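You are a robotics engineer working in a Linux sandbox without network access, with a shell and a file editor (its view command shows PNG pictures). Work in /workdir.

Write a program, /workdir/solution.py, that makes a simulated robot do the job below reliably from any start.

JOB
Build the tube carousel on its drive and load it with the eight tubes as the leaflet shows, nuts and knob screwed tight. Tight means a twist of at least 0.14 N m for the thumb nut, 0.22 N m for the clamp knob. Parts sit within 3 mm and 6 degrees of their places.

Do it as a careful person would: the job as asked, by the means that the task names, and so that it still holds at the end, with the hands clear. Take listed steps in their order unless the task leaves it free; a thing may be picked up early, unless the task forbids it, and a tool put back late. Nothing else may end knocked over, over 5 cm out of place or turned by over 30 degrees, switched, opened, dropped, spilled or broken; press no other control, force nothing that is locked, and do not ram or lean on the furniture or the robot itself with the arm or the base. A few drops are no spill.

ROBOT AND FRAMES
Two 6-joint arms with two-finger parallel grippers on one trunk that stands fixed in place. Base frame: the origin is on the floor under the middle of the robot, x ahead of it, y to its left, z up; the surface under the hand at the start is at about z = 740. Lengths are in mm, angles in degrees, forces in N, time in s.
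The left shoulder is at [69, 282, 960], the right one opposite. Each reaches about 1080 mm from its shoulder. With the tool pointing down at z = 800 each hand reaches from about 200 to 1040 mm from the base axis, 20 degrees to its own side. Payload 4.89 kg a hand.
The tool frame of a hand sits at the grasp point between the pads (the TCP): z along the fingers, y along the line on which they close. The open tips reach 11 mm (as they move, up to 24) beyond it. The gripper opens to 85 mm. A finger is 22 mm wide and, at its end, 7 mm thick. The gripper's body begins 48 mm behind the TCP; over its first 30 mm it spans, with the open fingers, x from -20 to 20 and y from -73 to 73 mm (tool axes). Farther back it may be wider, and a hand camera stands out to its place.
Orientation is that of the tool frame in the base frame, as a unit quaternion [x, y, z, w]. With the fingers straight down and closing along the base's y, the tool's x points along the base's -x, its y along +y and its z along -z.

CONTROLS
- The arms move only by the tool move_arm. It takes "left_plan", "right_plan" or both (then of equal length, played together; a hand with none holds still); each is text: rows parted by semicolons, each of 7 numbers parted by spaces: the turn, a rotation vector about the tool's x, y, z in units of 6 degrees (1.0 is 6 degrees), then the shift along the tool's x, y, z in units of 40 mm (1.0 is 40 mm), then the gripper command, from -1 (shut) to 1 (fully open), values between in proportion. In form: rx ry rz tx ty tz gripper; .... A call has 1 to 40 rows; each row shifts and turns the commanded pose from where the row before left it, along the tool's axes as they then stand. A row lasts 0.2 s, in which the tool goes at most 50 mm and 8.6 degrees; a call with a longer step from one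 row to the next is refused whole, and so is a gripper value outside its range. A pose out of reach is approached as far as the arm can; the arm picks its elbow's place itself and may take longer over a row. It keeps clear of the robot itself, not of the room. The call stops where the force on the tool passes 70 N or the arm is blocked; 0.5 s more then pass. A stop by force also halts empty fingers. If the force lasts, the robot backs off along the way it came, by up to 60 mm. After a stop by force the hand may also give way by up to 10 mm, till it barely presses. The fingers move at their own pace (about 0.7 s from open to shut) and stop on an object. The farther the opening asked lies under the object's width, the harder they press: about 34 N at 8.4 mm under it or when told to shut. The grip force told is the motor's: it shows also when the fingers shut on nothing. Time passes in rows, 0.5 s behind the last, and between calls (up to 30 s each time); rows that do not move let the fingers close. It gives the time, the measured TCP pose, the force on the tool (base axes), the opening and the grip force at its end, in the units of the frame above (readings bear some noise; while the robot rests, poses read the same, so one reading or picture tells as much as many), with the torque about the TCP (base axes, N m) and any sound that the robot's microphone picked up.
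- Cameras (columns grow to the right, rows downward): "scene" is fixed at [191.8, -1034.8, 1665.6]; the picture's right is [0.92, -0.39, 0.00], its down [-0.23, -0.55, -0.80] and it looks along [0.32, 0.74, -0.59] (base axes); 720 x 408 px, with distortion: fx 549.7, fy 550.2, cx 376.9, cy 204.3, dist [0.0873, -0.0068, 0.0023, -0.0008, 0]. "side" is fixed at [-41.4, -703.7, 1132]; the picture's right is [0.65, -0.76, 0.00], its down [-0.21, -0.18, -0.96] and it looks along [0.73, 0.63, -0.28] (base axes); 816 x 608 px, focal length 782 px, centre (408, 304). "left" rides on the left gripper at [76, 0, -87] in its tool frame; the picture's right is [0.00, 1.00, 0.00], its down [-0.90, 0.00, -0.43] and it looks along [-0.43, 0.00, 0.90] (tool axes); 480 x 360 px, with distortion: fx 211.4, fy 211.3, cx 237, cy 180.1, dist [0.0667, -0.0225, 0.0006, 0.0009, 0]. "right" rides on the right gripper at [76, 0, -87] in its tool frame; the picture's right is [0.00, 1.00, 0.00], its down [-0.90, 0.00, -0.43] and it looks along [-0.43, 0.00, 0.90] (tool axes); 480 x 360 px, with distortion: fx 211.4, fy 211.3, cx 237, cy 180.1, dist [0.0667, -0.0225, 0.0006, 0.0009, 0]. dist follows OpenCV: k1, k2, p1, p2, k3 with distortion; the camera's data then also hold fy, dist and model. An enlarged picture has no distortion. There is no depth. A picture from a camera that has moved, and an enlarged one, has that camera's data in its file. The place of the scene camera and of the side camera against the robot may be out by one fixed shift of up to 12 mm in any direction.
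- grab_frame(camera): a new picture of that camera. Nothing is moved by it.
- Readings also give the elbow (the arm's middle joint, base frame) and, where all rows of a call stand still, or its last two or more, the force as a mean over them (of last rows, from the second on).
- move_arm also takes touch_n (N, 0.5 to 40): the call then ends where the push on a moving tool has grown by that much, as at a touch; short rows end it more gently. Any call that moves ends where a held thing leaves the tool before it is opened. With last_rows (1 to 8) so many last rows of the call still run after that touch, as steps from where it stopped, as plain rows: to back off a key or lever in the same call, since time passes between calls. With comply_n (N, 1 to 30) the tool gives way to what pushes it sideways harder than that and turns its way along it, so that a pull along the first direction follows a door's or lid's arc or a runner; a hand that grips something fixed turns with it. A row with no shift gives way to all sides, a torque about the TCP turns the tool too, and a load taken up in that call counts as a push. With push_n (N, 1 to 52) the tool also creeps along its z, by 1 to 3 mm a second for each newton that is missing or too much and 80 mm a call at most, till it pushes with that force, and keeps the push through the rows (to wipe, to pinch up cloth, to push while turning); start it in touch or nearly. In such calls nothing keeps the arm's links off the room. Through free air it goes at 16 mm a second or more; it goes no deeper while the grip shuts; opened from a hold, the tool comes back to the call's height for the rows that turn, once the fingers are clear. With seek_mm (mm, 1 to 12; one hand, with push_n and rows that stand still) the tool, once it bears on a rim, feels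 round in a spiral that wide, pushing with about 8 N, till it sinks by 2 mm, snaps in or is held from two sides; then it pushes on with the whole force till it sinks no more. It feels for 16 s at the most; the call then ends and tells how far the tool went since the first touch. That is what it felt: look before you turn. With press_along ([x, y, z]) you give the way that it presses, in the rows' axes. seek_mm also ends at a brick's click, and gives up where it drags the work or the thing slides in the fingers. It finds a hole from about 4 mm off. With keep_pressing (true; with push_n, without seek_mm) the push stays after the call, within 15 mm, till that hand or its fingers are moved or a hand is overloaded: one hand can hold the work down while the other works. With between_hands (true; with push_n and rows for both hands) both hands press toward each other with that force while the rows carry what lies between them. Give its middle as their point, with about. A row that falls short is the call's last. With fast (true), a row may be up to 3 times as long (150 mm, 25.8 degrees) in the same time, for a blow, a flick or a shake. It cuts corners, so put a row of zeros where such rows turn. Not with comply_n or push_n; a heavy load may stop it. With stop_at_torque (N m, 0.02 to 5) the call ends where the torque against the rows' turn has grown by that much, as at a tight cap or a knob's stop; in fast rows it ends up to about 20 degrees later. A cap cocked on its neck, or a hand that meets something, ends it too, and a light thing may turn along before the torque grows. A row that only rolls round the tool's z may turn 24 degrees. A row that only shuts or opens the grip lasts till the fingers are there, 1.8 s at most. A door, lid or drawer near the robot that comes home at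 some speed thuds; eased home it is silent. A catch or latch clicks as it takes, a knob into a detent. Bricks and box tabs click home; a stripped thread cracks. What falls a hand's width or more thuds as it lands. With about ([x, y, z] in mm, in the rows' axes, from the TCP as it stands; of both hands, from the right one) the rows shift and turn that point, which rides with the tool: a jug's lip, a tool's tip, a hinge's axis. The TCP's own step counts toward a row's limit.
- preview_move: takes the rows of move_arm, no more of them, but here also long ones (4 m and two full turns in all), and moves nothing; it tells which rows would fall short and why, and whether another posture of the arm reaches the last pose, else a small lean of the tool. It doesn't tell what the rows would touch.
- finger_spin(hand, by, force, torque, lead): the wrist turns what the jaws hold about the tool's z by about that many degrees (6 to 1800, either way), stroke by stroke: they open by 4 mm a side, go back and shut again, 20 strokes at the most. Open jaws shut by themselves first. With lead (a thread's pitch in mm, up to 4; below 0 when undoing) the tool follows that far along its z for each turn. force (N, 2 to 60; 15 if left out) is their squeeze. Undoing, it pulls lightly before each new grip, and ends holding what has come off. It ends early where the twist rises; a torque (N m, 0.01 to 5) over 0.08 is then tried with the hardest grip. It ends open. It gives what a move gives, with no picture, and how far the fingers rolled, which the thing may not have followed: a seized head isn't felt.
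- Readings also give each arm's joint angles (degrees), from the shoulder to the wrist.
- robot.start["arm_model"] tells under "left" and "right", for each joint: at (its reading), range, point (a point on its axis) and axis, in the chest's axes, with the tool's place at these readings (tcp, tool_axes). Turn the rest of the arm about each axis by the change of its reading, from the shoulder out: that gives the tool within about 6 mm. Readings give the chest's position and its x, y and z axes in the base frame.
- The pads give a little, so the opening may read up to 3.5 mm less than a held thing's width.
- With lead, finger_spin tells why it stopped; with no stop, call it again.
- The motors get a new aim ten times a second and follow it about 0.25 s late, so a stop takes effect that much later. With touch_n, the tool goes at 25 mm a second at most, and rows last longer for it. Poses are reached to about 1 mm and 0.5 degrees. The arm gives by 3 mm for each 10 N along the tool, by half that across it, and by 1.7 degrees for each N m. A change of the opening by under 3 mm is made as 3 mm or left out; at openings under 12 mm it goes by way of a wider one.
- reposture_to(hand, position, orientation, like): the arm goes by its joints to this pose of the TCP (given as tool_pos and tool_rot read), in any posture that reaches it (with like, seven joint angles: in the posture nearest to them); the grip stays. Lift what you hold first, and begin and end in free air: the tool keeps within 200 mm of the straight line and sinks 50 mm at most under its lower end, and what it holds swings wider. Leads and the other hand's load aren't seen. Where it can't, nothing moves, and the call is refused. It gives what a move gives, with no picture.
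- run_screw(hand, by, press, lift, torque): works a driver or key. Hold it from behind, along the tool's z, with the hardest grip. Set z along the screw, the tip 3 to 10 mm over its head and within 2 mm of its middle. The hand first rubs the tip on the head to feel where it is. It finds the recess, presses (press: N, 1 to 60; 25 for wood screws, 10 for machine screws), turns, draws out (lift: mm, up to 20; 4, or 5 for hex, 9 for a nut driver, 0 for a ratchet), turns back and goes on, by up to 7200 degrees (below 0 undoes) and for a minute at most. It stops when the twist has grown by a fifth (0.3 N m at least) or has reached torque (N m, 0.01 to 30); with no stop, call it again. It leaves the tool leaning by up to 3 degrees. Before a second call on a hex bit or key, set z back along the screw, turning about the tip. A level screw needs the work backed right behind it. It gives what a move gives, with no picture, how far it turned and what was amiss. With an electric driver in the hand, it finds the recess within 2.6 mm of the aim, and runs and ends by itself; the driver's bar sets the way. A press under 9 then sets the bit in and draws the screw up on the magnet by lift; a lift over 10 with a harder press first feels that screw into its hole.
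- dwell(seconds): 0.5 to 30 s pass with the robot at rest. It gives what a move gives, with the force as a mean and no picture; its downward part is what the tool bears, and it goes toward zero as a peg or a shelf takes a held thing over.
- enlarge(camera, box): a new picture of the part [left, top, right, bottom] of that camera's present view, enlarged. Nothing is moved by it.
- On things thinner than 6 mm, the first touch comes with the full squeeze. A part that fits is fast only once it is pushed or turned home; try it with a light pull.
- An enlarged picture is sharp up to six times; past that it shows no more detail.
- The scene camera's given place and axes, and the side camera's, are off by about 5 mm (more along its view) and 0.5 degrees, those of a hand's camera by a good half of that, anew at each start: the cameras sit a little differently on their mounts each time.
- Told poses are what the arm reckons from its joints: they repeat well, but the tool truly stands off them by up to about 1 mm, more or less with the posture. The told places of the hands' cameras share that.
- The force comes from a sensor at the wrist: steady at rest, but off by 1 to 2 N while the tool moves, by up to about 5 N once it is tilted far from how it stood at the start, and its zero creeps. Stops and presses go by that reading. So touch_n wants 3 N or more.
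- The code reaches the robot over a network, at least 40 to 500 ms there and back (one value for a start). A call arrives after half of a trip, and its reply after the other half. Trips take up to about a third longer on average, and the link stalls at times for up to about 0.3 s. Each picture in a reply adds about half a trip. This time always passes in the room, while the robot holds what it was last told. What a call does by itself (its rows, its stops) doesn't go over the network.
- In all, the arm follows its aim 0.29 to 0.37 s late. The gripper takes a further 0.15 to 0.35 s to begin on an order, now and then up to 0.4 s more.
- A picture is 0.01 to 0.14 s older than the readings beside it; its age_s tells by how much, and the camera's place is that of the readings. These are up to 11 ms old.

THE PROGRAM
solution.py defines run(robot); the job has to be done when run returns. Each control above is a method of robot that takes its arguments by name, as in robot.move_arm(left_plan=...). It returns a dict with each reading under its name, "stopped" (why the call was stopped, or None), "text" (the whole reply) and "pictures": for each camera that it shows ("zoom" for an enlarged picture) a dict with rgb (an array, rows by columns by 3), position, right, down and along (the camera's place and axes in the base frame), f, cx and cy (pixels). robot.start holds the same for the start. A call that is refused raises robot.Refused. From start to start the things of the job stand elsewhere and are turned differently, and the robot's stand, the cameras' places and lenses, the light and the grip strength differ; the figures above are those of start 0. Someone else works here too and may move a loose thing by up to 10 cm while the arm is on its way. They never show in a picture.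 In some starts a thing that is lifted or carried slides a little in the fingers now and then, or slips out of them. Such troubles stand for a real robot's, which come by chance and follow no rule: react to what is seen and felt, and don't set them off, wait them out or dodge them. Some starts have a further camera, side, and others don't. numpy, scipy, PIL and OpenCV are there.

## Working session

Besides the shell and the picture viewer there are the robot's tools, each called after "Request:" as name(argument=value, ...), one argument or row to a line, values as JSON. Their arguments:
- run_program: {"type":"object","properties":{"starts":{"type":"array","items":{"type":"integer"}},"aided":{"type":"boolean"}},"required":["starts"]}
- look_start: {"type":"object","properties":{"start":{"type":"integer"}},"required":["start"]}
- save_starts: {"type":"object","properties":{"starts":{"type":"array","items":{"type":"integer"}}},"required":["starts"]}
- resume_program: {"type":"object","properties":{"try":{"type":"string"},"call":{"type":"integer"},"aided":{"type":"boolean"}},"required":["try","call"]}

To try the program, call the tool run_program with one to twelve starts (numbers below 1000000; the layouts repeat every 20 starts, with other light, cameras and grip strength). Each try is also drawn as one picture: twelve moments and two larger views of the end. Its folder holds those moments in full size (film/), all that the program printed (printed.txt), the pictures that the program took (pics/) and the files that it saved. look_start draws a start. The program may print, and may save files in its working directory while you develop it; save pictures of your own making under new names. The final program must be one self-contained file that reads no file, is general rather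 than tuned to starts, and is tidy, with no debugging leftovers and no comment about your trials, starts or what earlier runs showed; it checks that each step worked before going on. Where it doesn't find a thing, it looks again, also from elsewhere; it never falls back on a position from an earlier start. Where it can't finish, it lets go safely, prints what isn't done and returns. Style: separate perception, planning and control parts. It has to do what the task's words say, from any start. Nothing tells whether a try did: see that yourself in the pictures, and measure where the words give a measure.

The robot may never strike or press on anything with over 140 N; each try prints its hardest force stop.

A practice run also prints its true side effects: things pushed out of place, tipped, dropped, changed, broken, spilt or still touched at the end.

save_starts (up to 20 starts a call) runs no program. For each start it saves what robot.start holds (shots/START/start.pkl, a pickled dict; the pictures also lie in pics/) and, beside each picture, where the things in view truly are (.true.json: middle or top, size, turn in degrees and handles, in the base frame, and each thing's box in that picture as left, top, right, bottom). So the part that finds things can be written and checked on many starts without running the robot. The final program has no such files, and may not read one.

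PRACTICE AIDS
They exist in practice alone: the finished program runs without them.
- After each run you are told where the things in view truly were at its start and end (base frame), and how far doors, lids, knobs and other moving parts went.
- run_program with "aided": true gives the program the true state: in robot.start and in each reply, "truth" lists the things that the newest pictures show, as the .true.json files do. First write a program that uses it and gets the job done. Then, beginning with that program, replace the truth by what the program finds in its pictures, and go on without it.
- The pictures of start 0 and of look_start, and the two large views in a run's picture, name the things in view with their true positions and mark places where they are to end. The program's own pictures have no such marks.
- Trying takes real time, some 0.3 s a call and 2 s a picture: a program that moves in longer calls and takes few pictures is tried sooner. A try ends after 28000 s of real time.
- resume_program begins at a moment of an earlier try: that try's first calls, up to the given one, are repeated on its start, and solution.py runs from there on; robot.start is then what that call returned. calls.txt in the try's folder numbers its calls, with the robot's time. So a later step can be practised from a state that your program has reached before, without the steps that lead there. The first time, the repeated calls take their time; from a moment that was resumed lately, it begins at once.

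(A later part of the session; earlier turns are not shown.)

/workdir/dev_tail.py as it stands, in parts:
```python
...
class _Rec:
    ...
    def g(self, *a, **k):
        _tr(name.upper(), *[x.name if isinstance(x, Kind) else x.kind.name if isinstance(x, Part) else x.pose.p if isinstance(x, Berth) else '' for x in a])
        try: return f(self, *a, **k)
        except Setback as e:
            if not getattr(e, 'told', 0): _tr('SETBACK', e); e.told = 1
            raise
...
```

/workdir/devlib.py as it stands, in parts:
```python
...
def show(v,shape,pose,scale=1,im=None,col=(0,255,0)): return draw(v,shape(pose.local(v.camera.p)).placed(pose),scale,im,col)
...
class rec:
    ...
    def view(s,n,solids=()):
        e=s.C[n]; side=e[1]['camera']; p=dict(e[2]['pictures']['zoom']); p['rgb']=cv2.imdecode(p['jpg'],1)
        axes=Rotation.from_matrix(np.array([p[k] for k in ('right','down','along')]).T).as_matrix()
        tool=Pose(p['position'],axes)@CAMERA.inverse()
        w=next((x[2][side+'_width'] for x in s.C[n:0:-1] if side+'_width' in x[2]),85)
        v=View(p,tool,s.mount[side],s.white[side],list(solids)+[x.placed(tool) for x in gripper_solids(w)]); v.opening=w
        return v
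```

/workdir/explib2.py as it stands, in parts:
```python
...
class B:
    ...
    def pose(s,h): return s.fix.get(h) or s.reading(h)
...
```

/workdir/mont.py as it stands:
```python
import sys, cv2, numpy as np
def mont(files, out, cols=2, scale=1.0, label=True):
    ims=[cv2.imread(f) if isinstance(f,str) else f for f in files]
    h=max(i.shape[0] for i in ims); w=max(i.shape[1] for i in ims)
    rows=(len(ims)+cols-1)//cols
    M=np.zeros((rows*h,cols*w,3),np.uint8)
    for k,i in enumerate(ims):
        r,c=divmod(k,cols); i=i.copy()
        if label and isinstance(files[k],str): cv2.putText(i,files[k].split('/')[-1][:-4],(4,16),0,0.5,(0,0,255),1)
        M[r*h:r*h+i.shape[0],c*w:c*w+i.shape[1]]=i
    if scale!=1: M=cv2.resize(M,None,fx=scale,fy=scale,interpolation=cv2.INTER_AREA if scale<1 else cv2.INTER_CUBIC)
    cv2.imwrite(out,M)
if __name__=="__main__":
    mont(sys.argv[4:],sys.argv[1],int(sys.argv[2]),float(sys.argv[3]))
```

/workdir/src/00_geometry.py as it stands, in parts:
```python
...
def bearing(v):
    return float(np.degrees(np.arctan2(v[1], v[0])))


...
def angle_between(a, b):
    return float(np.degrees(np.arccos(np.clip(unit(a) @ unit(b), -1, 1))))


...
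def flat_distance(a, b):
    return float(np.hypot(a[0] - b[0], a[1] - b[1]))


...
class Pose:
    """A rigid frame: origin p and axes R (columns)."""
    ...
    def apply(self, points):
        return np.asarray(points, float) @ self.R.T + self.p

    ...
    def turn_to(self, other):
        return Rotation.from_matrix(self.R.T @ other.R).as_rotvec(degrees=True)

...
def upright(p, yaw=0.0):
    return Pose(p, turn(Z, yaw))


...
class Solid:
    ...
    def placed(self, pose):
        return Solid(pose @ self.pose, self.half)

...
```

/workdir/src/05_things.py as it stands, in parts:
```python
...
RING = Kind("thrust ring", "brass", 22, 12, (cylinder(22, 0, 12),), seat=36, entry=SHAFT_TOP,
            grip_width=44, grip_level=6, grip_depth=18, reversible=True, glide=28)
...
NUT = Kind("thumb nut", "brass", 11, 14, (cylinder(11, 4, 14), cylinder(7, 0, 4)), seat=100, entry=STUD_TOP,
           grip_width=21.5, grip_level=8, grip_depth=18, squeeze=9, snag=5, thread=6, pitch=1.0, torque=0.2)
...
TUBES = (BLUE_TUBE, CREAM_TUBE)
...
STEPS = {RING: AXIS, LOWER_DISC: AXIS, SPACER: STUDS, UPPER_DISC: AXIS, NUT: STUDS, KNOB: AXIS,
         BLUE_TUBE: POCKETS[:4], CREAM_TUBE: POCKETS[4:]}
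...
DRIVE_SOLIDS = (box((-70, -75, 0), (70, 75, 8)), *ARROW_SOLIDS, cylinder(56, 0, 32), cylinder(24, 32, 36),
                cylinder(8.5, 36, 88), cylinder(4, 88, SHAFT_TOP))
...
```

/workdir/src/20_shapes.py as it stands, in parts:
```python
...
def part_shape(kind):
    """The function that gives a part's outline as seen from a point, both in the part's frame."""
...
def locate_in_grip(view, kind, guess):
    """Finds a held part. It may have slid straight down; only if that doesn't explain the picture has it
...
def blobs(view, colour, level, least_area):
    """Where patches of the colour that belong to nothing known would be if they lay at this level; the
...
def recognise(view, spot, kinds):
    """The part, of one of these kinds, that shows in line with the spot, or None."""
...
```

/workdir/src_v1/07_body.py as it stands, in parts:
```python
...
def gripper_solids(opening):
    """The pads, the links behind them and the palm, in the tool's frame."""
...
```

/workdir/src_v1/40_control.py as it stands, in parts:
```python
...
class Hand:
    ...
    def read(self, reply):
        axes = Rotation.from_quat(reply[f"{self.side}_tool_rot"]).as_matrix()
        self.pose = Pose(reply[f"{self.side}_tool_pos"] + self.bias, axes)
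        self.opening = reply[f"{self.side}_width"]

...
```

```bash
cd /workdir && cat dev_tail.py devlib.py t16.py t11.py t12.py ov.py edit.py x_drop.py
```

```text
# ---------------- development tracer ----------------
import pickle as _pk, time as _time, traceback as _tb, os as _os
np.set_printoptions(precision=2, suppress=True, linewidth=200)
_T = {'n': 0, 'clock': 0.0, 'file': None, 'log': [], 'k': 0, 'cpu': 0}
def _tr(*a):
    _T['file'].write('%d %.0f ' % (_T['n'], _T['clock']) + ' '.join(str(x) for x in a) + '\n'); _T['file'].flush()
class _Rec:
    def __init__(s, robot): s._r = robot; s.start = robot.start; s.Refused = robot.Refused
    def __getattr__(s, name):
        f = getattr(s._r, name)
        def call(**kw):
            r = f(**kw); _T['n'] += 1; _T['clock'] = r.get('clock', _T['clock'])
            rec = {k: v for k, v in r.items() if k != 'pictures'}
            rec['pictures'] = {c: {**{k: v for k, v in p.items() if k != 'rgb'}, 'jpg': cv2.imencode('.jpg', np.asarray(p['rgb']), [1, 97])[1]} for c, p in (r.get('pictures') or {}).items()}
            _T['log'].append((name, kw, rec))
            if name not in ('enlarge', 'grab_frame'):
                h = kw.get('hand') or ('left' if 'left_plan' in kw else 'right')
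                known = ('tool_pos', 'tool_rot', 'force', 'ft_torque', 'width', 'joint', 'elbow', 'chest', 'clock', 'truth')
                extra = [l[:200] for l in r['text'].split('\n') if l and not any(k in l.split(':')[0] for k in known)]
                R = Rotation.from_quat(r[h + '_tool_rot']).as_matrix()
                _tr('   ', name[:4], h[0], len(kw.get(h + '_plan', '').split(';')), {k: v for k, v in kw.items() if 'plan' not in k and k not in ('hand', 'press_along')} or '', r[h + '_tool_pos'], 'q6', r[h + '_joint angles'][-1], 'tilt %.0f' % angle_between(R[:, 2], -Z), 'F', r[h + '_force'], 'w', r[h + '_width'], r[h + '_finger_force'], extra or '')
            return r
        return call
def _overlay(view, shape, s, tag):
    im = view.rgb[:, :, ::-1].copy(); o = shape(s.pose.local(view.camera.p)).placed(s.pose)
    for u, ok in zip(view.project(o.points), view.sees(o.points)):
        if np.all(np.abs(u) < 5000): cv2.circle(im, tuple(int(round(a * 16)) for a in u), 12, (0, 255, 0) if ok else (0, 0, 255), -1, cv2.LINE_AA, 4)
    cv2.putText(im, '%d %s q%.2f v%.2f' % (_T['n'], tag, s.quality, s.visible), (4, 14), 0, .5, (0, 255, 255), 1)
    _T['log'].append(('overlay', (_T['n'], tag), cv2.imencode('.jpg', im, [1, 88])[1]))
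_locate, _in_grip, _part_shape, _calibrate, _plan = locate, locate_in_grip, part_shape, calibrate, plan_transfer
def part_shape(kind):
    f = _part_shape(kind); f.kind = kind; return f
def locate(view, shape, guess, reach, turns=None):
    s = _locate(view, shape, guess, reach, turns); kind = getattr(shape, 'kind', None); tag = kind.name if kind else shape.__name__
    if shape is not screw_shape: _tr('  locate', tag, s.pose.p, 'moved', (s.pose.p - guess.p)[:2], 'yaw %.2f q%.2f v%.2f' % (s.pose.yaw, s.quality, s.visible), 'col %.2f' % colour_share(view, kind, s.pose) if kind else '')
    _overlay(view, shape, s, tag); return s
def locate_in_grip(view, kind, guess):
    s = _in_grip(view, kind, guess)
    _tr('  in grip', kind.name, 'shift', s.pose.p - guess.p, 'turn', guess.turn_to(s.pose), 'in tool', view.tool.local(s.pose.p), 'q%.2f v%.2f' % (s.quality, s.visible))
    _overlay(view, part_shape(kind), s, 'grip ' + kind.name); return s
def calibrate(screws, drive):
    m, d, e = _calibrate(screws, drive); _tr('  calibrate', len(screws), CAMERA.local(m.p), CAMERA.turn_to(m), d.p, 'yaw %.2f err %.3f' % (d.yaw, e)); return m, d, e
def plan_transfer(part, berths, solids):
    p = _plan(part, berths, solids)
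    _tr(' plan', part.kind.name, part.pose.p, p and (p.side, 'tilt %.0f' % angle_between(p.grip.axis, -Z), p.lift, 'cost %.0f' % p.cost, p.berth.pose.p)); return p
def _wrap(cls, name):
    f = getattr(cls, name)
    def g(self, *a, **k):
        _tr(name.upper(), *[x.name if isinstance(x, Kind) else x.kind.name if isinstance(x, Part) else x.pose.p if isinstance(x, Berth) else '' for x in a])
        try: return f(self, *a, **k)
        except Setback as e:
            if not getattr(e, 'told', 0): _tr('SETBACK', e); e.told = 1
            raise
    setattr(cls, name, g)
for _c, _n in ((Job, 'install'), (Job, 'put'), (Job, 'lower'), (Job, 'screw_down'), (Job, 'confirm'), (Job, 'regroup'), (Job, 'set_aside'), (Scout, 'scan'), (Scout, 'take_stock'), (Hand, 'seek')): _wrap(_c, _n)
_run = run
def run(robot):
    _T['file'] = open('trace.txt', 'w'); t0 = _time.time()
    try: _run(_Rec(robot))
    except Exception: _tr(_tb.format_exc()); raise
    finally:
        _tr('END real %.0f cpu %.0f' % (_time.time() - t0, _time.process_time()))
        _pk.dump(({k: v for k, v in robot.start.items()}, _T['log']), open('rec.pkl', 'wb'))
import pickle, glob, json, time
for _f in sorted(glob.glob('/workdir/src/*.py')): exec(compile(open(_f).read(),_f,'exec'))
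from mont import mont
np.set_printoptions(precision=2,suppress=True,linewidth=200)
MOUNT=Pose([76.2,0,-86.6],Rotation.from_matrix(np.array([[0,1,0],[-0.9026,0,-0.4305],[-0.4305,0,0.9026]]).T).as_matrix())
def tool_of(x):
    p=x[3]; R=np.array([p['right'],p['down'],p['along']]).T; U,_,Vt=np.linalg.svd(R); return Pose(p['position'],U@Vt)@MOUNT.inverse()
def draw(v,o,scale=1,im=None,col=(0,255,0)):
    if im is None: im=cv2.resize(v.rgb[:,:,::-1],None,fx=scale,fy=scale,interpolation=cv2.INTER_CUBIC)
    for u in (v.project(o.points)+0.5)*scale-0.5:
        if np.all(np.abs(u)<5000): cv2.circle(im,tuple(int(round(a*16)) for a in u),10,col,-1,cv2.LINE_AA,4)
    return im
def show(v,shape,pose,scale=1,im=None,col=(0,255,0)): return draw(v,shape(pose.local(v.camera.p)).placed(pose),scale,im,col)
def survey_log(s): return pickle.load(open(f'/workdir/runs/{"012" if s<10 else "013"}_start{s}/log.pkl','rb'))
def grid(im,step=40,scale=1):
    im=im.copy()
    for x in range(0,int(im.shape[1]/scale),step): cv2.line(im,(int(x*scale),0),(int(x*scale),8),(0,0,255)); cv2.putText(im,str(x),(int(x*scale),18),0,.35,(0,0,255))
    for y in range(0,int(im.shape[0]/scale),step): cv2.line(im,(0,int(y*scale)),(8,int(y*scale)),(0,0,255)); cv2.putText(im,str(y),(8,int(y*scale)+4),0,.35,(0,0,255))
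    return im
def truth(s):
    T={}
    for f in glob.glob(f'/workdir/shots/{s%20}/pics/*.true.json'):
        j=json.load(open(f))
        for t in (j['things'] if isinstance(j,dict) else j): T[(t['name'],*t['centre'])]=t
    return list(T.values())
CAL={'left':MOUNT.nudged([.66,-1.07,1.1,.16,.12,.18]),'right':MOUNT.nudged([1.49,-1.14,-1.,0.2,0.19,0.06])}
def wire(v,solids,scale=1,im=None,col=(0,255,0)):
    if im is None: im=cv2.resize(v.rgb[:,:,::-1],None,fx=scale,fy=scale,interpolation=cv2.INTER_CUBIC)
    for s in solids:
        h=cv2.convexHull(np.clip((v.project(s.hull())+.5)*scale,-20000,20000).astype(np.int32)); cv2.polylines(im,[h],True,col,1)
    return im
def oldlog(run): return pickle.load(open(f'/workdir/runs/{run}/log.pkl','rb'))
import sys
def views(s):
    L=survey_log(s); W={}
    for x in L: W.setdefault(x[1],table_colour(x[3]['rgb']))
    return {(x[1],x[0]):View(x[3],tool_of(x),MOUNT,W[x[1]]) for x in L}
KN={'thrust ring':RING,'lower disc':LOWER_DISC,'spacer':SPACER,'upper disc':UPPER_DISC,'thumb nut':NUT,'clamp knob':KNOB,'blue-capped broth tube':BLUE_TUBE,'cream-capped saline tube':CREAM_TUBE}
def true_bench(s):
    b=Bench(); TT=truth(s)
    T=np.mean([t['centre'] for t in TT if 'tube' in t['name']],0); T[2]=740
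    b.rack=Pose(T); b.drive=Pose(T-(165,235,0))
    b.leaflet=upright(*pickle.load(open('/workdir/leaf.pkl','rb'))[s%20])
    b.loose=[Part(KN[t['name']],upright([*t['centre'][:2],t['foot_top_z'][0]],t['yaw'])) for t in TT if t['name'] in KN]
    return b
class rec:
    def __init__(s,run):
        s.start,s.log=pickle.load(open(f'/workdir/runs/{run}/rec.pkl','rb')); s.C=[None]+[e for e in s.log if e[0]!='overlay']
        s.cal=next((e[2] for e in s.log if e[0]=='overlay' and e[1][1]=='cal'),None)
        s.samples=[e[2] for e in s.log if e[0]=='overlay' and e[1][1]=='sample']
        s.mount={}; s.white={}
        for e in s.C[1:]:
            if e[0]=='enlarge' and e[1]['camera'] not in s.white: s.white[e[1]['camera']]=table_colour(cv2.imdecode(e[2]['pictures']['zoom']['jpg'],1))
        import re
        L=[l for l in open(f'/workdir/runs/{run}/trace.txt') if ' calibrate ' in l]
        for side,l in zip(('left','right'),L):
            a=[np.array(x.split(),float) for x in re.findall(r'\[([^\]]*)\]',l)]; s.mount[side]=CAMERA.nudged(np.r_[a[0],a[1]])
            if side=='left': s.drive=upright(a[2],float(l.split('yaw')[1].split()[0]))
    def view(s,n,solids=()):
        e=s.C[n]; side=e[1]['camera']; p=dict(e[2]['pictures']['zoom']); p['rgb']=cv2.imdecode(p['jpg'],1)
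        axes=Rotation.from_matrix(np.array([p[k] for k in ('right','down','along')]).T).as_matrix()
        tool=Pose(p['position'],axes)@CAMERA.inverse()
        w=next((x[2][side+'_width'] for x in s.C[n:0:-1] if side+'_width' in x[2]),85)
        v=View(p,tool,s.mount[side],s.white[side],list(solids)+[x.placed(tool) for x in gripper_solids(w)]); v.opening=w
        return v
exec(open('devlib.py').read())
# recognise on dropped samples
ims=[]
def test(run,n,spot,kinds,solids,tag=''):
    R=run; v=R.view(n,solids); t=time.time(); p=recognise(v,np.array(spot,float),kinds); t=time.time()-t
    allf=[(k.name[:5],'lean %.0f q%.2f v%.2f e%.0f'%(angle_between(s.pose.axis,Z),s.quality,s.visible,s.evidence)) for k in kinds[-1:] for s in sightings_near(v,(blobs(v,k.colour,spot[2],50) and min(blobs(v,k.colour,spot[2],50),key=lambda q:flat_distance(q,spot))) if True else spot,k)]
    print(n,tag,p and (p.kind.name[:9],(p.middle-spot).round(1),'lean %.0f az %.0f'%(p.lean,bearing(p.pose.axis))),'%.1fs'%t,[a[1] for a in allf])
    im=show(v,part_shape(p.kind),p.pose) if p else v.rgb[:,:,::-1].copy(); ims.append(im)
if __name__=='__main__':
  for s in (1,7,2,3):
    R=rec(f'016_start{s}'); sol=[x.placed(R.drive) for x in DRIVE_SOLIDS]
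    for name,side,n0,ns,t,t2 in R.samples:
        kind=next(k for k in STEPS if k.name==name); kinds=[k for k in STEPS if k.colour==kind.colour]
        if kind in (SPACER,) and s==3: continue
        for n in ns:
            c=np.array(t['centre'])
            if kind in TUBES:
                v=R.view(n,sol); c=min(blobs(v,kind.colour,t['centre'][2]+(42 if t['tilt']<10 else 0),50) or [c],key=lambda q:abs(flat_distance(q,t['centre'])-(0 if t['tilt']<10 else 42)))
            test(R,n,c,kinds,sol,'%s tilt %s'%(name[:6],t['tilt']))
  R=rec('014_start0')
  for n,c in ((335,(514,-165,748)),(389,(514,-165,748)),(428,(504,70,748))): test(R,n,c,[RING,NUT],[])
  pickle.dump(ims,open('/tmp/ims.pkl','wb'))
exec(open('devlib.py').read())
if __name__=='__main__':
  for s in map(int,sys.argv[1:]):
    b=true_bench(s); print('start',s); at={'left':Pose((400,330,1050),pointing_down()),'right':Pose((400,-330,1050),pointing_down())}
    for kind,spots in STEPS.items():
        berths=[Berth(b.drive@Pose(spot+(kind.seat+kind.glide+kind.thread)*Z),TABLE+kind.entry,spot) for spot in spots]
        while berths:
            parts=[p for p in b.loose if p.kind is kind]; spot=berths[0].spot
            if parts:
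                part=parts[0]; t=time.time()
                P=plan_transfer(part,berths,b.solids(part)); t1=time.time()
                if P is None: print('  ',kind.name,part.pose.p,'NONE')
                else:
                    spot=P.berth.spot
                    tool=part.pose@P.grip; r1=route(Body(P.side,kind.grip_width+12,b.solids()),at[P.side],tool.shifted(P.lift))
                    end=P.berth.at(P.berth.entry+HOVER)@P.grip
                    r2=route(Body(P.side,kind.grip_width,b.solids(part),Part(kind,P.grip.inverse())),tool.shifted(P.lift),end); at[P.side]=end
                    tilt=angle_between(tool.axis,-Z)
                    if tilt>16 or P.cost>48 or r1 is None or r2 is None or len(r1)>3 or len(r2)>3 or len(sys.argv)==2: print('  ',kind.name,part.pose.p[:2],P.side,'tilt %.0f roll %.0f->%.0f cost %.0f'%(tilt,Arm(P.side,tool).roll,Arm(P.side,end).roll,P.cost),P.lift,[r and [int(w.p[2]) for w in r] for r in (r1,r2)],'%.1f %.1f s'%(t1-t,time.time()-t1))
                b.loose.remove(part)
            berths=[x for x in berths if x.spot is not spot]
            b.fitted.append(Part(kind,b.drive@Pose(spot+kind.seat*Z)))
exec(open('devlib.py').read())
# offline survey: wide pictures for candidates, the logged part pictures in place of live zooms
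for s in map(int,sys.argv[1:]):
    V=views(s); b=true_bench(s); T=[p for p in b.loose if p.kind not in TUBES]; b.loose=[p for p in b.loose if p.kind in TUBES]
    v=V['left','4full']; hs=lambda v:[x.placed(v.tool) for x in gripper_solids(86)]
    v.solids=hs(v); l=find_leaflet(v,b.drive); r=find_rack(v); d=find_drive(v)
    print(s,'leaflet',l.pose.p-b.leaflet.p,'%.1f q%.2f v%.2f'%(l.pose.yaw-b.leaflet.yaw,l.quality,l.visible),'rack',r.pose.p-b.rack.p,'q%.2f v%.2f'%(r.quality,r.visible),'drive q%.2f'%d.quality,end=' ')
    rej=[]
    for h,t in (('left','2'),('left','1'),('left','0'),('right','1'),('right','0'),('right','2')):
        v=V[h,t+'full']; v.solids=b.solids()+hs(v)
        for kinds,spots in candidates(v,[k for k in STEPS if b.missing(k)>0]):
            for spot in spots:
                v.solids=b.solids()+hs(v)
                if b.holds(spot) and v.sees(spot[None])[0]:
                    z=max((V[h,t+k] for k in ('a','b','c','full')),key=lambda z:z.shows(z.project(cylinder(kinds[0].radius+5,740,780,spot).hull())).mean()*1000+z.f/10)
                    z.solids=b.solids()+hs(z); p=recognise(z,spot,kinds)
                    if p and all(np.linalg.norm(p.middle-o.middle)>12 for o in b.loose): b.loose.append(p)
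                    elif not p: rej.append((h[0]+t,kinds[0].colour,*spot[:2].astype(int).tolist()))
    print('missing',{k.name:b.missing(k) for k in STEPS if b.missing(k)},'not matched',[(t.kind.name,t.pose.p[:2]) for t in T if not any(p.kind is t.kind and flat_distance(p.pose.p,t.pose.p)<9 for p in b.loose)],'rej',rej)
import sys,pickle,cv2,numpy as np
# ov.py run_start out cols scale call[:tag-substring] ...   (call = overlay; 'p123' = raw picture of call 123)
def load(run): return pickle.load(open(f'/workdir/runs/{run}/rec.pkl','rb'))
def calls(log): return [None]+[e for e in log if e[0]!='overlay']
if __name__=='__main__':
    run,out,cols,scale=sys.argv[1],sys.argv[2],int(sys.argv[3]),float(sys.argv[4]); ims=[]; cache={}
    for a in sys.argv[5:]:
        if '_start' in a: run=a; continue
        if run not in cache: cache[run]=load(run)[1]
        log=cache[run]
        if a[0]=='p':
            e=calls(log)[int(a[1:])]
            for c,p in e[2]['pictures'].items():
                im=cv2.imdecode(p['jpg'],1)[:,:,::-1].copy(); cv2.putText(im,a,(4,14),0,.5,(0,255,255),1); ims.append(im)
        else:
            n,_,tag=a.partition(':')
            ims+=[cv2.imdecode(e[2],1) for e in log if e[0]=='overlay' and e[1][0]==int(n) and tag in e[1][1]]
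    ims=[cv2.resize(im,(int(480*scale),int(360*scale)),interpolation=cv2.INTER_AREA) for im in ims]
    while len(ims)%cols: ims.append(np.zeros_like(ims[0]))
    cv2.imwrite('/workdir/view/'+out+'.png',np.vstack([np.hstack(ims[i:i+cols]) for i in range(0,len(ims),cols)]))
def sub(path, old, new):
    t=open(path).read(); assert t.count(old)==1,(path,old[:60],t.count(old)); open(path,'w').write(t.replace(old,new))
def between(path, a, b, new):
    t=open(path).read(); assert t.count(a)==1,(path,a,t.count(a)); i=t.index(a); j=t.index(b,i+1) if b else len(t); open(path,'w').write(t[:i]+new+t[j:])


def _carry_out(self):
    rng = np.random.default_rng(int(abs(self.hands['left'].pose.p.sum()) * 10))
    self.scout.take_stock()
    bench = self.bench
    _T['log'].append(('overlay', (0, 'cal'), {s: (h.mount.p, h.mount.R, h.white, h.drive.p, h.drive.R) for s, h in self.hands.items()} | {'rack': bench.rack.p, 'leaflet': (bench.leaflet.p, bench.leaflet.R)}))
    order = [p for k in (NUT, KNOB, SPACER, RING) for p in bench.stock(k)] + bench.stock(BLUE_TUBE)[:2] + bench.stock(CREAM_TUBE)[:3]
    for i, part in enumerate(order):
        try:
            kind = part.kind
            plan = plan_transfer(part, [self.table_berth(part)], bench.solids(without=part))
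            if plan is None: continue
            hand = self.pick(plan)
            height = rng.choice([30, 50, 135, 135]); lean = 75 if (kind is NUT and i == 0) or (kind is KNOB and rng.random() < 0.6) else 0
            goal = Pose(at_height(plan.berth.pose.p, TABLE + height), part.pose.R) @ hand.load.pose.inverse()
            if lean:
                height = 0; y0 = -140 * SIDES[hand.side]
                goal = Pose((470, 200 * SIDES[hand.side], 900), pointing_down(y0)); hand.travel(goal)
                hand.follow([Pose(goal.p, pointing_down(y0) @ turn(Y, a)) for a in np.linspace(0, lean, 15)])
                hand.feel((Pose(at_height(goal.p, 772), hand.pose.R), 5))
            else:
                hand.travel(goal)
            way = heading(rng.uniform(0, 360)) * (0 if lean else rng.choice([0, 15, 30])); hand.load = None
            hand.asked = kind.grip_width + 12
            _tr('DROP', kind.name, height, lean, way)
            hand.follow([hand.pose.shifted(way * k) for k in (1, 2, 3)])
            if lean: hand.move(hand.pose.shifted(130 * Z)); hand.follow([Pose(hand.pose.p, pointing_down(y0) @ turn(Y, a)) for a in np.linspace(lean, 0, 15)])
            hand.travel(Pose(at_height(goal.p, 1000), pointing_down()), WIDE_OPEN)
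            hand.look(); n0 = _T['n']
            truth = hand.robot.grab_frame(camera=hand.side)['truth']
            word = kind.name.split('-')[0].split()[-1]
            new = [t for t in truth if word in t['name'] and all(flat_distance(t['centre'], p.middle) > 8 for p in bench.loose)]
            if not new: _tr('LOST'); continue
            t = min(new, key=lambda t: flat_distance(t['centre'], goal.p)); c = np.array(t['centre'])
            r = max(kind.radius, kind.height / 2) + 14
            pts = c + r * np.array([X, -X, Y, -Y, Z, -Z]); ns = []
            hand.look(pts); ns.append(_T['n'])
            bench.loose.append(Part(kind, Pose(c - kind.height / 2 * Z)))
            for off, yaw in ((rng.uniform(-50, 50, 3) + (0, 0, 150), rng.uniform(-60, 60)), ((0, 0, 75), rng.uniform(-90, 90))):
                hand.travel(Pose(c + off, pointing_down(yaw)), 34 if off[2] == 75 else WIDE_OPEN)
                hand.look(pts); ns.append(_T['n'])
            t2 = min(hand.robot.grab_frame(camera=hand.side)['truth'], key=lambda u: flat_distance(u['centre'], c))
            _tr('SAMPLE', kind.name, '|', hand.side, n0, ns, t, t2['centre'], 'from', goal.p)
            _T['log'].append(('overlay', (0, 'sample'), (kind.name, hand.side, n0, ns, t, t2)))
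        except Setback as e:
            _tr('ERR', e); h = self.working; h.load = None
            with suppress(Setback): h.travel(Pose(at_height(h.pose.p, 1000), pointing_down()), WIDE_OPEN)
Job.carry_out = _carry_out
```

```bash
cd /workdir && cat > t16.py <<'EOF'
exec(open('devlib.py').read())
ims=[]
def test(R,n,spot,kinds,solids,tag=''):
    v=R.view(n,solids); t=time.time(); p=recognise(v,np.array(spot,float),kinds); t=time.time()-t
    print(n,tag,p and (p.kind.name[:9],(p.middle-spot).round(1),'lean %.0f az %.0f'%(p.lean,bearing(p.pose.axis))),'%.1fs'%t)
    im=show(v,part_shape(p.kind),p.pose) if p else v.rgb[:,:,::-1].copy(); cv2.putText(im,str(n),(4,24),0,.8,(0,255,255),2); ims.append(im)
if __name__=='__main__':
  for s in (1,7,2,3):
    R=rec(f'016_start{s}'); sol=[x.placed(R.drive) for x in DRIVE_SOLIDS]; print('start',s)
    for name,side,n0,ns,t,t2 in R.samples:
        kind=next(k for k in STEPS if k.name==name); kinds=[k for k in STEPS if k.colour==kind.colour]
        if kind not in TUBES: continue
        for n in ns:
            c=np.array(t['centre'])
            v=R.view(n,sol); c=min(blobs(v,kind.colour,t['centre'][2]+(42 if t['tilt']<10 else 0),50) or [c],key=lambda q:abs(flat_distance(q,t['centre'])-(0 if t['tilt']<10 else 42)))
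            test(R,n,c,kinds,sol,'%s tilt %s true %s'%(name[:6],t['tilt'],t['centre']))
  R=rec('014_start0')
  for n,c in ((335,(514,-165,748)),(389,(514,-165,748)),(428,(504,70,748))): test(R,n,c,[RING,NUT],[])
  ims=[cv2.resize(i,(240,180),interpolation=cv2.INTER_AREA) for i in ims]
  while len(ims)%7: ims.append(ims[0]*0)
  cv2.imwrite('view/o.png',np.vstack([np.hstack(ims[i:i+7]) for i in range(0,len(ims),7)]))
EOF
time python3 t16.py
```

```text
start 1
start 7
start 2
243 blue-c tilt 89 true [458.0, 243.0, 749.0] ('blue-capp', array([-12. , -43. ,   1.5]), 'lean 92 az 74') 0.5s
245 blue-c tilt 89 true [458.0, 243.0, 749.0] ('blue-capp', array([-12.8, -41.6,   0.4]), 'lean 88 az 73') 0.6s
247 blue-c tilt 89 true [458.0, 243.0, 749.0] None 0.5s
260 blue-c tilt 0 true [429.0, 197.0, 790.0] ('blue-capp', array([ -0.3,  -0.3, -42. ]), 'lean 0 az 0') 0.1s
262 blue-c tilt 0 true [429.0, 197.0, 790.0] ('blue-capp', array([ -0.6,   0.1, -42. ]), 'lean 0 az 0') 0.1s
264 blue-c tilt 0 true [429.0, 197.0, 790.0] ('blue-capp', array([  0.2,  -0.1, -42. ]), 'lean 0 az 0') 0.1s
277 cream- tilt 0 true [483.0, 20.0, 790.0] ('cream-cap', array([ -0.3,  -0.1, -42. ]), 'lean 0 az 0') 0.1s
279 cream- tilt 0 true [483.0, 20.0, 790.0] ('cream-cap', array([ -0.4,  -0.1, -42. ]), 'lean 0 az 0') 0.1s
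281 cream- tilt 0 true [483.0, 20.0, 790.0] ('cream-cap', array([  0.4,  -0.1, -42. ]), 'lean 0 az 0') 0.1s
294 cream- tilt 0 true [441.0, 88.0, 790.0] ('cream-cap', array([ -0.2,  -0.1, -42. ]), 'lean 0 az 0') 0.1s
296 cream- tilt 0 true [441.0, 88.0, 790.0] ('cream-cap', array([ -0.5,  -0.4, -42. ]), 'lean 0 az 0') 0.1s
298 cream- tilt 0 true [441.0, 88.0, 790.0] ('cream-cap', array([  0.1,  -0. , -42. ]), 'lean 0 az 0') 0.1s
311 cream- tilt 89 true [565.0, -40.0, 749.0] ('cream-cap', array([-17.2, -35.1,   3.5]), 'lean 94 az 65') 0.6s
313 cream- tilt 89 true [565.0, -40.0, 749.0] ('cream-cap', array([-17.9, -38.8,   0.9]), 'lean 88 az 68') 0.6s
315 cream- tilt 89 true [565.0, -40.0, 749.0] ('cream-cap', array([-17.7, -40.7,   0.8]), 'lean 91 az 67') 0.6s
start 3
225 blue-c tilt 0 true [434.0, 11.0, 790.0] ('blue-capp', array([ -0.4,   0.1, -42. ]), 'lean 0 az 0') 0.1s
227 blue-c tilt 0 true [434.0, 11.0, 790.0] ('blue-capp', array([  0.1,  -0. , -42. ]), 'lean 0 az 0') 0.1s
229 blue-c tilt 0 true [434.0, 11.0, 790.0] ('blue-capp', array([  0.2,   0.2, -42. ]), 'lean 0 az 0') 0.6s
242 blue-c tilt 89 true [449.0, 95.0, 749.0] ('blue-capp', array([-35.2, -25.9,  -0.2]), 'lean 89 az 36') 0.6s
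244 blue-c tilt 89 true [449.0, 95.0, 749.0] ('blue-capp', array([-35.5, -26.1,  -0.1]), 'lean 90 az 36') 0.5s
246 blue-c tilt 89 true [449.0, 95.0, 749.0] None 0.6s
259 cream- tilt 0 true [469.0, -95.0, 790.0] ('cream-cap', array([ -0.2,  -0.2, -42. ]), 'lean 0 az 0') 0.1s
261 cream- tilt 0 true [469.0, -95.0, 790.0] ('cream-cap', array([  0.1,   0.1, -42. ]), 'lean 0 az 0') 0.1s
263 cream- tilt 0 true [469.0, -95.0, 790.0] ('cream-cap', array([  0.3,   0. , -42. ]), 'lean 0 az 0') 0.1s
276 cream- tilt 0 true [353.0, 51.0, 790.0] ('cream-cap', array([ -0.2,  -0.2, -42. ]), 'lean 0 az 0') 0.1s
278 cream- tilt 0 true [353.0, 51.0, 790.0] ('cream-cap', array([ -0.2,  -0.5, -42. ]), 'lean 0 az 0') 0.1s
280 cream- tilt 0 true [353.0, 51.0, 790.0] ('cream-cap', array([ -3.6,  -5.4, -42. ]), 'lean 0 az 0') 0.1s
293 cream- tilt 0 true [351.0, -36.0, 790.0] ('cream-cap', array([ -0.2,  -0.3, -42. ]), 'lean 0 az 0') 0.1s
295 cream- tilt 0 true [351.0, -36.0, 790.0] ('cream-cap', array([  0.3,  -0.3, -42. ]), 'lean 0 az 0') 0.1s
297 cream- tilt 0 true [351.0, -36.0, 790.0] ('cream-cap', array([  0.5,  -0.5, -42. ]), 'lean 0 az 0') 0.1s
335  ('thumb nut', array([ 1.5, -0. ,  2.3]), 'lean 49 az -176') 1.2s
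389  ('thumb nut', array([1.4, 0.4, 2.2]), 'lean 49 az -176') 1.2s
428  ('thumb nut', array([1. , 0.4, 2.1]), 'lean 47 az -176') 1.2s
real	0m12.886s
user	0m12.618s
sys	0m0.489s
```

View /workdir/view/o.png

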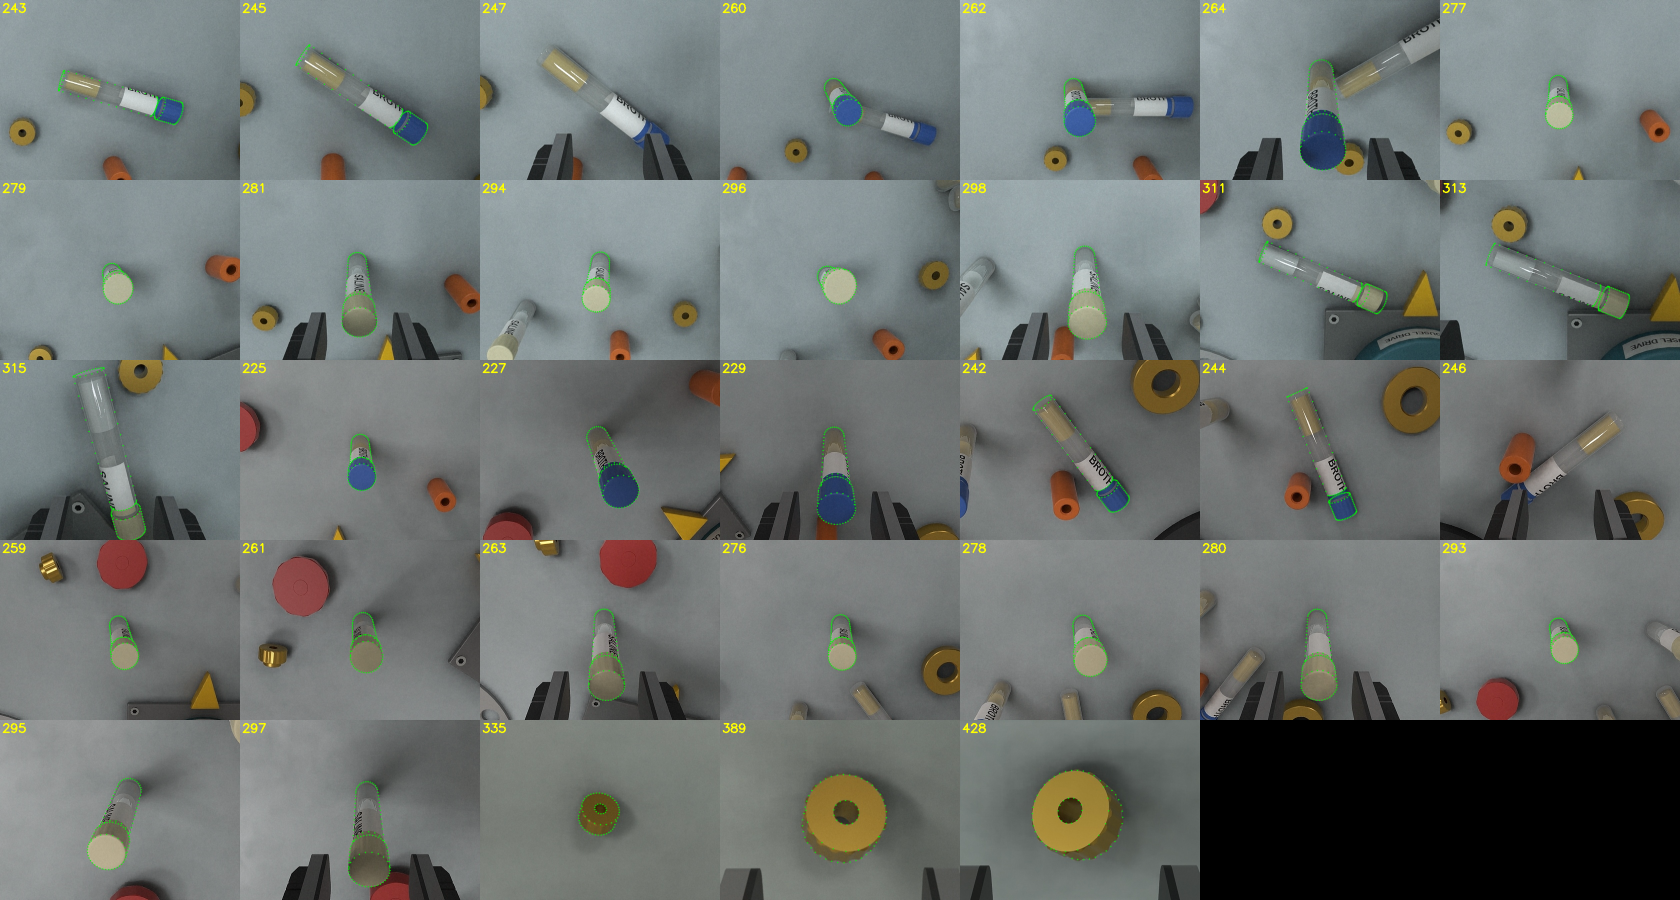

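```bash
cd /workdir && cat > t17.py <<'EOF'
exec(open('devlib.py').read())
import re
ims=[]
for s in range(4):
    run=f'014_start{s}'
    try: R=rec(run)
    except Exception as e: print(e); continue
    seen=set()
    for l in open(f'runs/{run}/trace.txt'):
        if ' in grip ' not in l: continue
        n=int(l.split()[0]); name=l.split('in grip ')[1].split(' shift')[0]; kind=next(k for k in STEPS if k.name==name)
        a=[np.array(x.split(),float) for x in re.findall(r'\[([^\]]*)\]',l)]
        v=R.view(n); v.solids=[x.placed(v.tool) for x in gripper_solids(kind.grip_width-2)]
        pos=v.tool.apply(a[2]); guess=Pose(pos-a[0])
        if kind.period:
            guess=upright(guess.p,45 if 0 else R.drive.yaw)
        t=time.time(); g=locate_in_grip(v,kind,guess)
        print(s,n,name[:8],'old',a[0],l.split()[-2],'new',g.pose.p-guess.p,guess.turn_to(g.pose).round(1),'q%.2f v%.2f'%(g.quality,g.visible),'%.1fs'%(time.time()-t))
        if (name not in seen and s<2) or (s,n) in ((0,148),(0,160),(1,511),(1,532)):
            im=show(v,part_shape(kind),g.pose); cv2.putText(im,f'{s}:{n}',(4,24),0,.8,(0,255,255),2); ims.append(im); seen.add(name)
ims=[cv2.resize(i,(360,270),interpolation=cv2.INTER_AREA) for i in ims]
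while len(ims)%5: ims.append(ims[0]*0)
cv2.imwrite('view/o.png',np.vstack([np.hstack(ims[i:i+5]) for i in range(0,len(ims),5)]))
EOF
time python3 t17.py
```

```text
0 79 thrust r old [ 0.    0.03 -0.05] q0.95 new [ 0.02  0.04 -0.11] [0. 0. 0.] q0.89 v0.85 0.1s
0 93 lower di old [-0.02 -0.01 -0.24] q0.78 new [-0.02 -0.   -0.14] [0.  0.  0.1] q0.75 v0.74 0.3s
0 106 spacer old [-0.07 -0.   -0.09] q0.69 new [-0.03 -0.03 -0.29] [ 0.  0. -0.] q0.87 v0.63 0.1s
0 120 spacer old [-0.03  0.01  0.18] q0.65 new [-0.03 -0.02  0.2 ] [ 0.  0. -0.] q0.81 v0.61 0.1s
0 134 spacer old [-0.02  0.01  1.1 ] q0.78 new [-0.05  0.02  0.47] [0. 0. 0.] q0.63 v0.62 0.1s
0 148 spacer old [-0.86 -0.44  2.25] q0.85 new [ 0.04 -0.07 -0.1 ] [0. 0. 0.] q0.88 v0.60 0.1s
0 154 spacer old [0.92 0.23 0.59] q0.84 new [ 1.98  0.52 -1.97] [ 0.1 -0.1 -0. ] q0.84 v0.60 0.1s
0 160 spacer old [ 0.78  0.33 -0.49] q0.83 new [ 1.63  0.53 -2.63] [ 0.  -0.3  0.1] q0.84 v0.60 0.1s
0 168 spacer old [0.02 0.01 0.8 ] q0.79 new [ 0.04 -0.03 -0.36] [0. 0. 0.] q0.75 v0.59 0.1s
0 172 spacer old [-0.    0.01 -0.04] q0.78 new [ 0.06 -0.06 -0.55] [0. 0. 0.] q0.73 v0.59 0.1s
0 176 spacer old [ 0.47  0.15 -0.98] q0.90 new [ 0.04 -0.03 -1.1 ] [0. 0. 0.] q0.82 v0.59 0.1s
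0 190 spacer old [-0.76 -0.34  1.71] q0.81 new [ 0.04 -0.1  -0.23] [0. 0. 0.] q0.86 v0.60 0.1s
0 196 spacer old [ 0.05 -0.04  0.54] q0.79 new [ 1.02  0.23 -1.42] [ 0.2 -0.5 -0. ] q0.84 v0.59 0.1s
0 202 spacer old [ 0.06  0.01 -0.92] q0.88 new [ 1.26  0.27 -2.73] [-0.1 -0.2  0.1] q0.79 v0.61 0.1s
0 217 upper di old [-0.04 -0.17  0.57] q0.67 new [-0.04 -0.19  0.59] [0.  0.  0.1] q0.68 v0.68 0.4s
0 230 thumb nu old [ 0.01  0.01 -0.04] q0.80 new [ 0.02 -0.   -0.1 ] [0. 0. 0.] q0.94 v0.74 0.1s
0 281 thumb nu old [ 0.02  0.   -0.06] q0.70 new [ 0.01 -0.01 -0.07] [0. 0. 0.] q0.83 v0.75 0.1s
0 345 thumb nu old [-0.    0.03 -0.02] q0.80 new [ 0.   -0.   -0.05] [0. 0. 0.] q0.96 v0.74 0.1s
0 395 thumb nu old [ 0.   -0.01  0.05] q0.40 new [ 0.68 -0.06 -1.94] [ 0.  10.6 -0.1] q0.54 v0.77 0.1s
0 402 thumb nu old [0.   0.   0.14] q0.33 new [-0.36 -0.07 -0.56] [-0.2 13.   0.1] q0.53 v0.78 0.1s
0 409 thumb nu old [0.   0.   0.04] q0.33 new [-0.21 -0.07 -0.84] [-0.1 12.4  0.2] q0.51 v0.77 0.1s
0 418 thumb nu old [ 1.25 -0.45 -1.47] q0.52 new [-0.   -0.   -0.11] [ 0.  0. -0.] q0.35 v0.74 0.1s
1 82 thrust r old [ 0.01  0.   -0.05] q0.88 new [ 0.   -0.03 -0.16] [0. 0. 0.] q0.95 v0.89 0.1s
1 103 lower di old [-0.06  0.04 -0.51] q0.74 new [0.06 0.03 0.35] [ 0.   0.  -0.1] q0.73 v0.72 0.3s
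1 116 spacer old [-0.07 -0.16  0.32] q0.72 new [-0.07 -0.15  0.29] [0. 0. 0.] q0.84 v0.65 0.1s
1 130 spacer old [-0.01  0.    0.05] q0.73 new [-0.02 -0.02  0.04] [0. 0. 0.] q0.75 v0.62 0.1s
1 144 spacer old [ 0.01 -0.07 -0.02] q0.73 new [ 0.03 -0.14  0.1 ] [ 0.  0. -0.] q0.86 v0.59 0.1s
1 159 spacer old [ 0.01 -0.06 -0.01] q0.69 new [ 0.01 -0.04 -0.06] [ 0.  0. -0.] q0.84 v0.61 0.1s
1 174 thumb nu old [ 0.02 -0.01 -0.04] q0.85 new [ 0.01 -0.05 -0.  ] [0. 0. 0.] q0.92 v0.75 0.1s
1 187 upper di old [-0.07  0.05  0.51] q0.79 new [-0.02  0.    0.44] [0.  0.  0.2] q0.76 v0.66 0.4s
1 202 thumb nu old [ 0.01 -0.01  0.02] q0.87 new [ 0.04 -0.05  0.05] [0. 0. 0.] q0.97 v0.77 0.1s
1 252 thumb nu old [ 0.01  0.01 -0.05] q0.87 new [-0.    0.02 -0.01] [0. 0. 0.] q0.96 v0.74 0.1s
1 302 thumb nu old [ 0.    0.01 -0.03] q0.72 new [ 0.02 -0.01 -0.05] [0. 0. 0.] q0.98 v0.71 0.1s
1 353 thumb nu old [ 0.02 -0.01 -0.03] q0.83 new [ 0.01 -0.01 -0.01] [0. 0. 0.] q0.90 v0.74 0.1s
1 404 clamp kn old [-0.42 -0.37  0.54] q0.84 new [-0.01 -0.    0.02] [ 0.  0. -0.] q0.71 v0.85 0.1s
1 455 blue-cap old [-0.    0.   -0.04] q0.45 new [-0.   -0.13  0.64] [ 0.  0. -0.] q0.80 v0.75 0.1s
1 469 blue-cap old [-0.01 -0.02 -0.01] q0.48 new [-0.02 -0.16  0.24] [0. 0. 0.] q0.66 v0.76 0.1s
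1 483 blue-cap old [-0.01  0.01 -0.09] q0.45 new [ 0.03  0.03 -0.03] [0. 0. 0.] q0.78 v0.77 0.1s
1 497 blue-cap old [-0.   -0.01  0.02] q0.50 new [ 0.01 -0.1   0.62] [ 0.  0. -0.] q0.73 v0.75 0.1s
1 511 cream-ca old [ 0.    0.03 -1.79] q0.00 new [-0.02 -0.03 -0.15] [0. 0. 0.] q0.64 v0.75 0.1s
1 514 cream-ca old [ 0.    0.01 -0.04] q0.18 new [ 0.1   0.16 -0.02] [ 0.  0. -0.] q0.67 v0.75 0.1s
1 517 cream-ca old [ -0.03  -0.06 -18.49] q0.85 new [ -0.08  -0.14 -19.  ] [0.  0.  0.1] q0.82 v0.79 0.1s
1 532 cream-ca old [ 0.  0. -2.] q0.00 new [-0.02 -0.06  0.3 ] [0. 0. 0.] q0.61 v0.75 0.1s
1 535 cream-ca old [-1.81  1.11  0.08] q0.15 new [ 8.21 -5.49 10.8 ] [ -6.2 -10.1   0.2] q0.72 v0.84 0.1s
1 538 cream-ca old [  0.08   0.14 -19.68] q0.81 new [  0.08   0.14 -19.97] [0. 0. 0.] q0.85 v0.83 0.1s
1 553 cream-ca old [-0.05 -0.07 -1.65] q0.00 new [-6.86  4.86 -1.07] [ 3.5  5.  -0.8] q0.78 v0.75 0.1s
1 556 cream-ca old [-0.01 -0.02  0.11] q0.21 new [-0.08 -0.15  0.18] [ 0.  0. -0.] q0.66 v0.74 0.1s
1 559 cream-ca old [ -0.03  -0.03 -20.71] q0.80 new [  0.07   0.12 -21.06] [0. 0. 0.] q0.68 v0.81 0.1s
[Errno 2] No such file or directory: '/workdir/runs/014_start2/rec.pkl'
[Errno 2] No such file or directory: '/workdir/runs/014_start3/rec.pkl'
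real	0m7.190s
user	0m7.047s
sys	0m0.339s
```

```bash
cd /workdir && cat > t18.py <<'EOF'
exec(open('devlib.py').read())
import re
ims=[]
run='014_start1'; R=rec(run)
for l in open(f'runs/{run}/trace.txt'):
        if ' in grip ' not in l: continue
        n=int(l.split()[0]); name=l.split('in grip ')[1].split(' shift')[0]; kind=next(k for k in STEPS if k.name==name)
        if n not in (532,535,553,556,455,469): continue
        a=[np.array(x.split(),float) for x in re.findall(r'\[([^\]]*)\]',l)]
        v=R.view(n); v.solids=[x.placed(v.tool) for x in gripper_solids(kind.grip_width-2)]
        pos=v.tool.apply(a[2]); guess=Pose(pos-a[0]); print(l.strip(), 'tilt',angle_between(v.tool.axis,-Z))
        g=locate_in_grip(v,kind,guess)
        im=show(v,part_shape(kind),g.pose); im=show(v,part_shape(kind),guess,im=im,col=(0,0,255)); cv2.putText(im,f'{n}',(4,24),0,.8,(0,255,255),2); ims.append(im)
ims=[cv2.resize(i,(640,480),interpolation=cv2.INTER_AREA) for i in ims]
cv2.imwrite('view/o.png',np.vstack([np.hstack(ims[i:i+3]) for i in range(0,len(ims),3)]))
EOF
python3 t18.py
```

```text
455 1114   in grip blue-capped tube shift [-0.    0.   -0.04] turn [ 0.   -0.   -0.02] in tool [  0.11  -0.09 101.48] q0.45 v1.00 tilt 0.1880626415078077
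469 1141   in grip blue-capped tube shift [-0.01 -0.02 -0.01] turn [-0.   0.  -0.1] in tool [ -0.32   0.05 100.98] q0.48 v1.00 tilt 0.16927224096307159
532 1264   in grip cream-capped tube shift [ 0.  0. -2.] turn [0. 0. 0.] in tool [  0.23   0.47 103.51] q0.00 v0.82 tilt 0.1574001389344902
535 1270   in grip cream-capped tube shift [-1.81  1.11  0.08] turn [-0.01  0.81  0.  ] in tool [  2.35   0.53 101.42] q0.15 v0.82 tilt 0.15569508202682175
553 1305   in grip cream-capped tube shift [-0.05 -0.07 -1.65] turn [-0.  -0.   0.6] in tool [  0.55   0.38 103.27] q0.00 v1.00 tilt 0.393270839483555
556 1310   in grip cream-capped tube shift [-0.01 -0.02  0.11] turn [0.   0.   0.02] in tool [  0.53   0.43 101.51] q0.21 v1.00 tilt 0.11304694927415633
```

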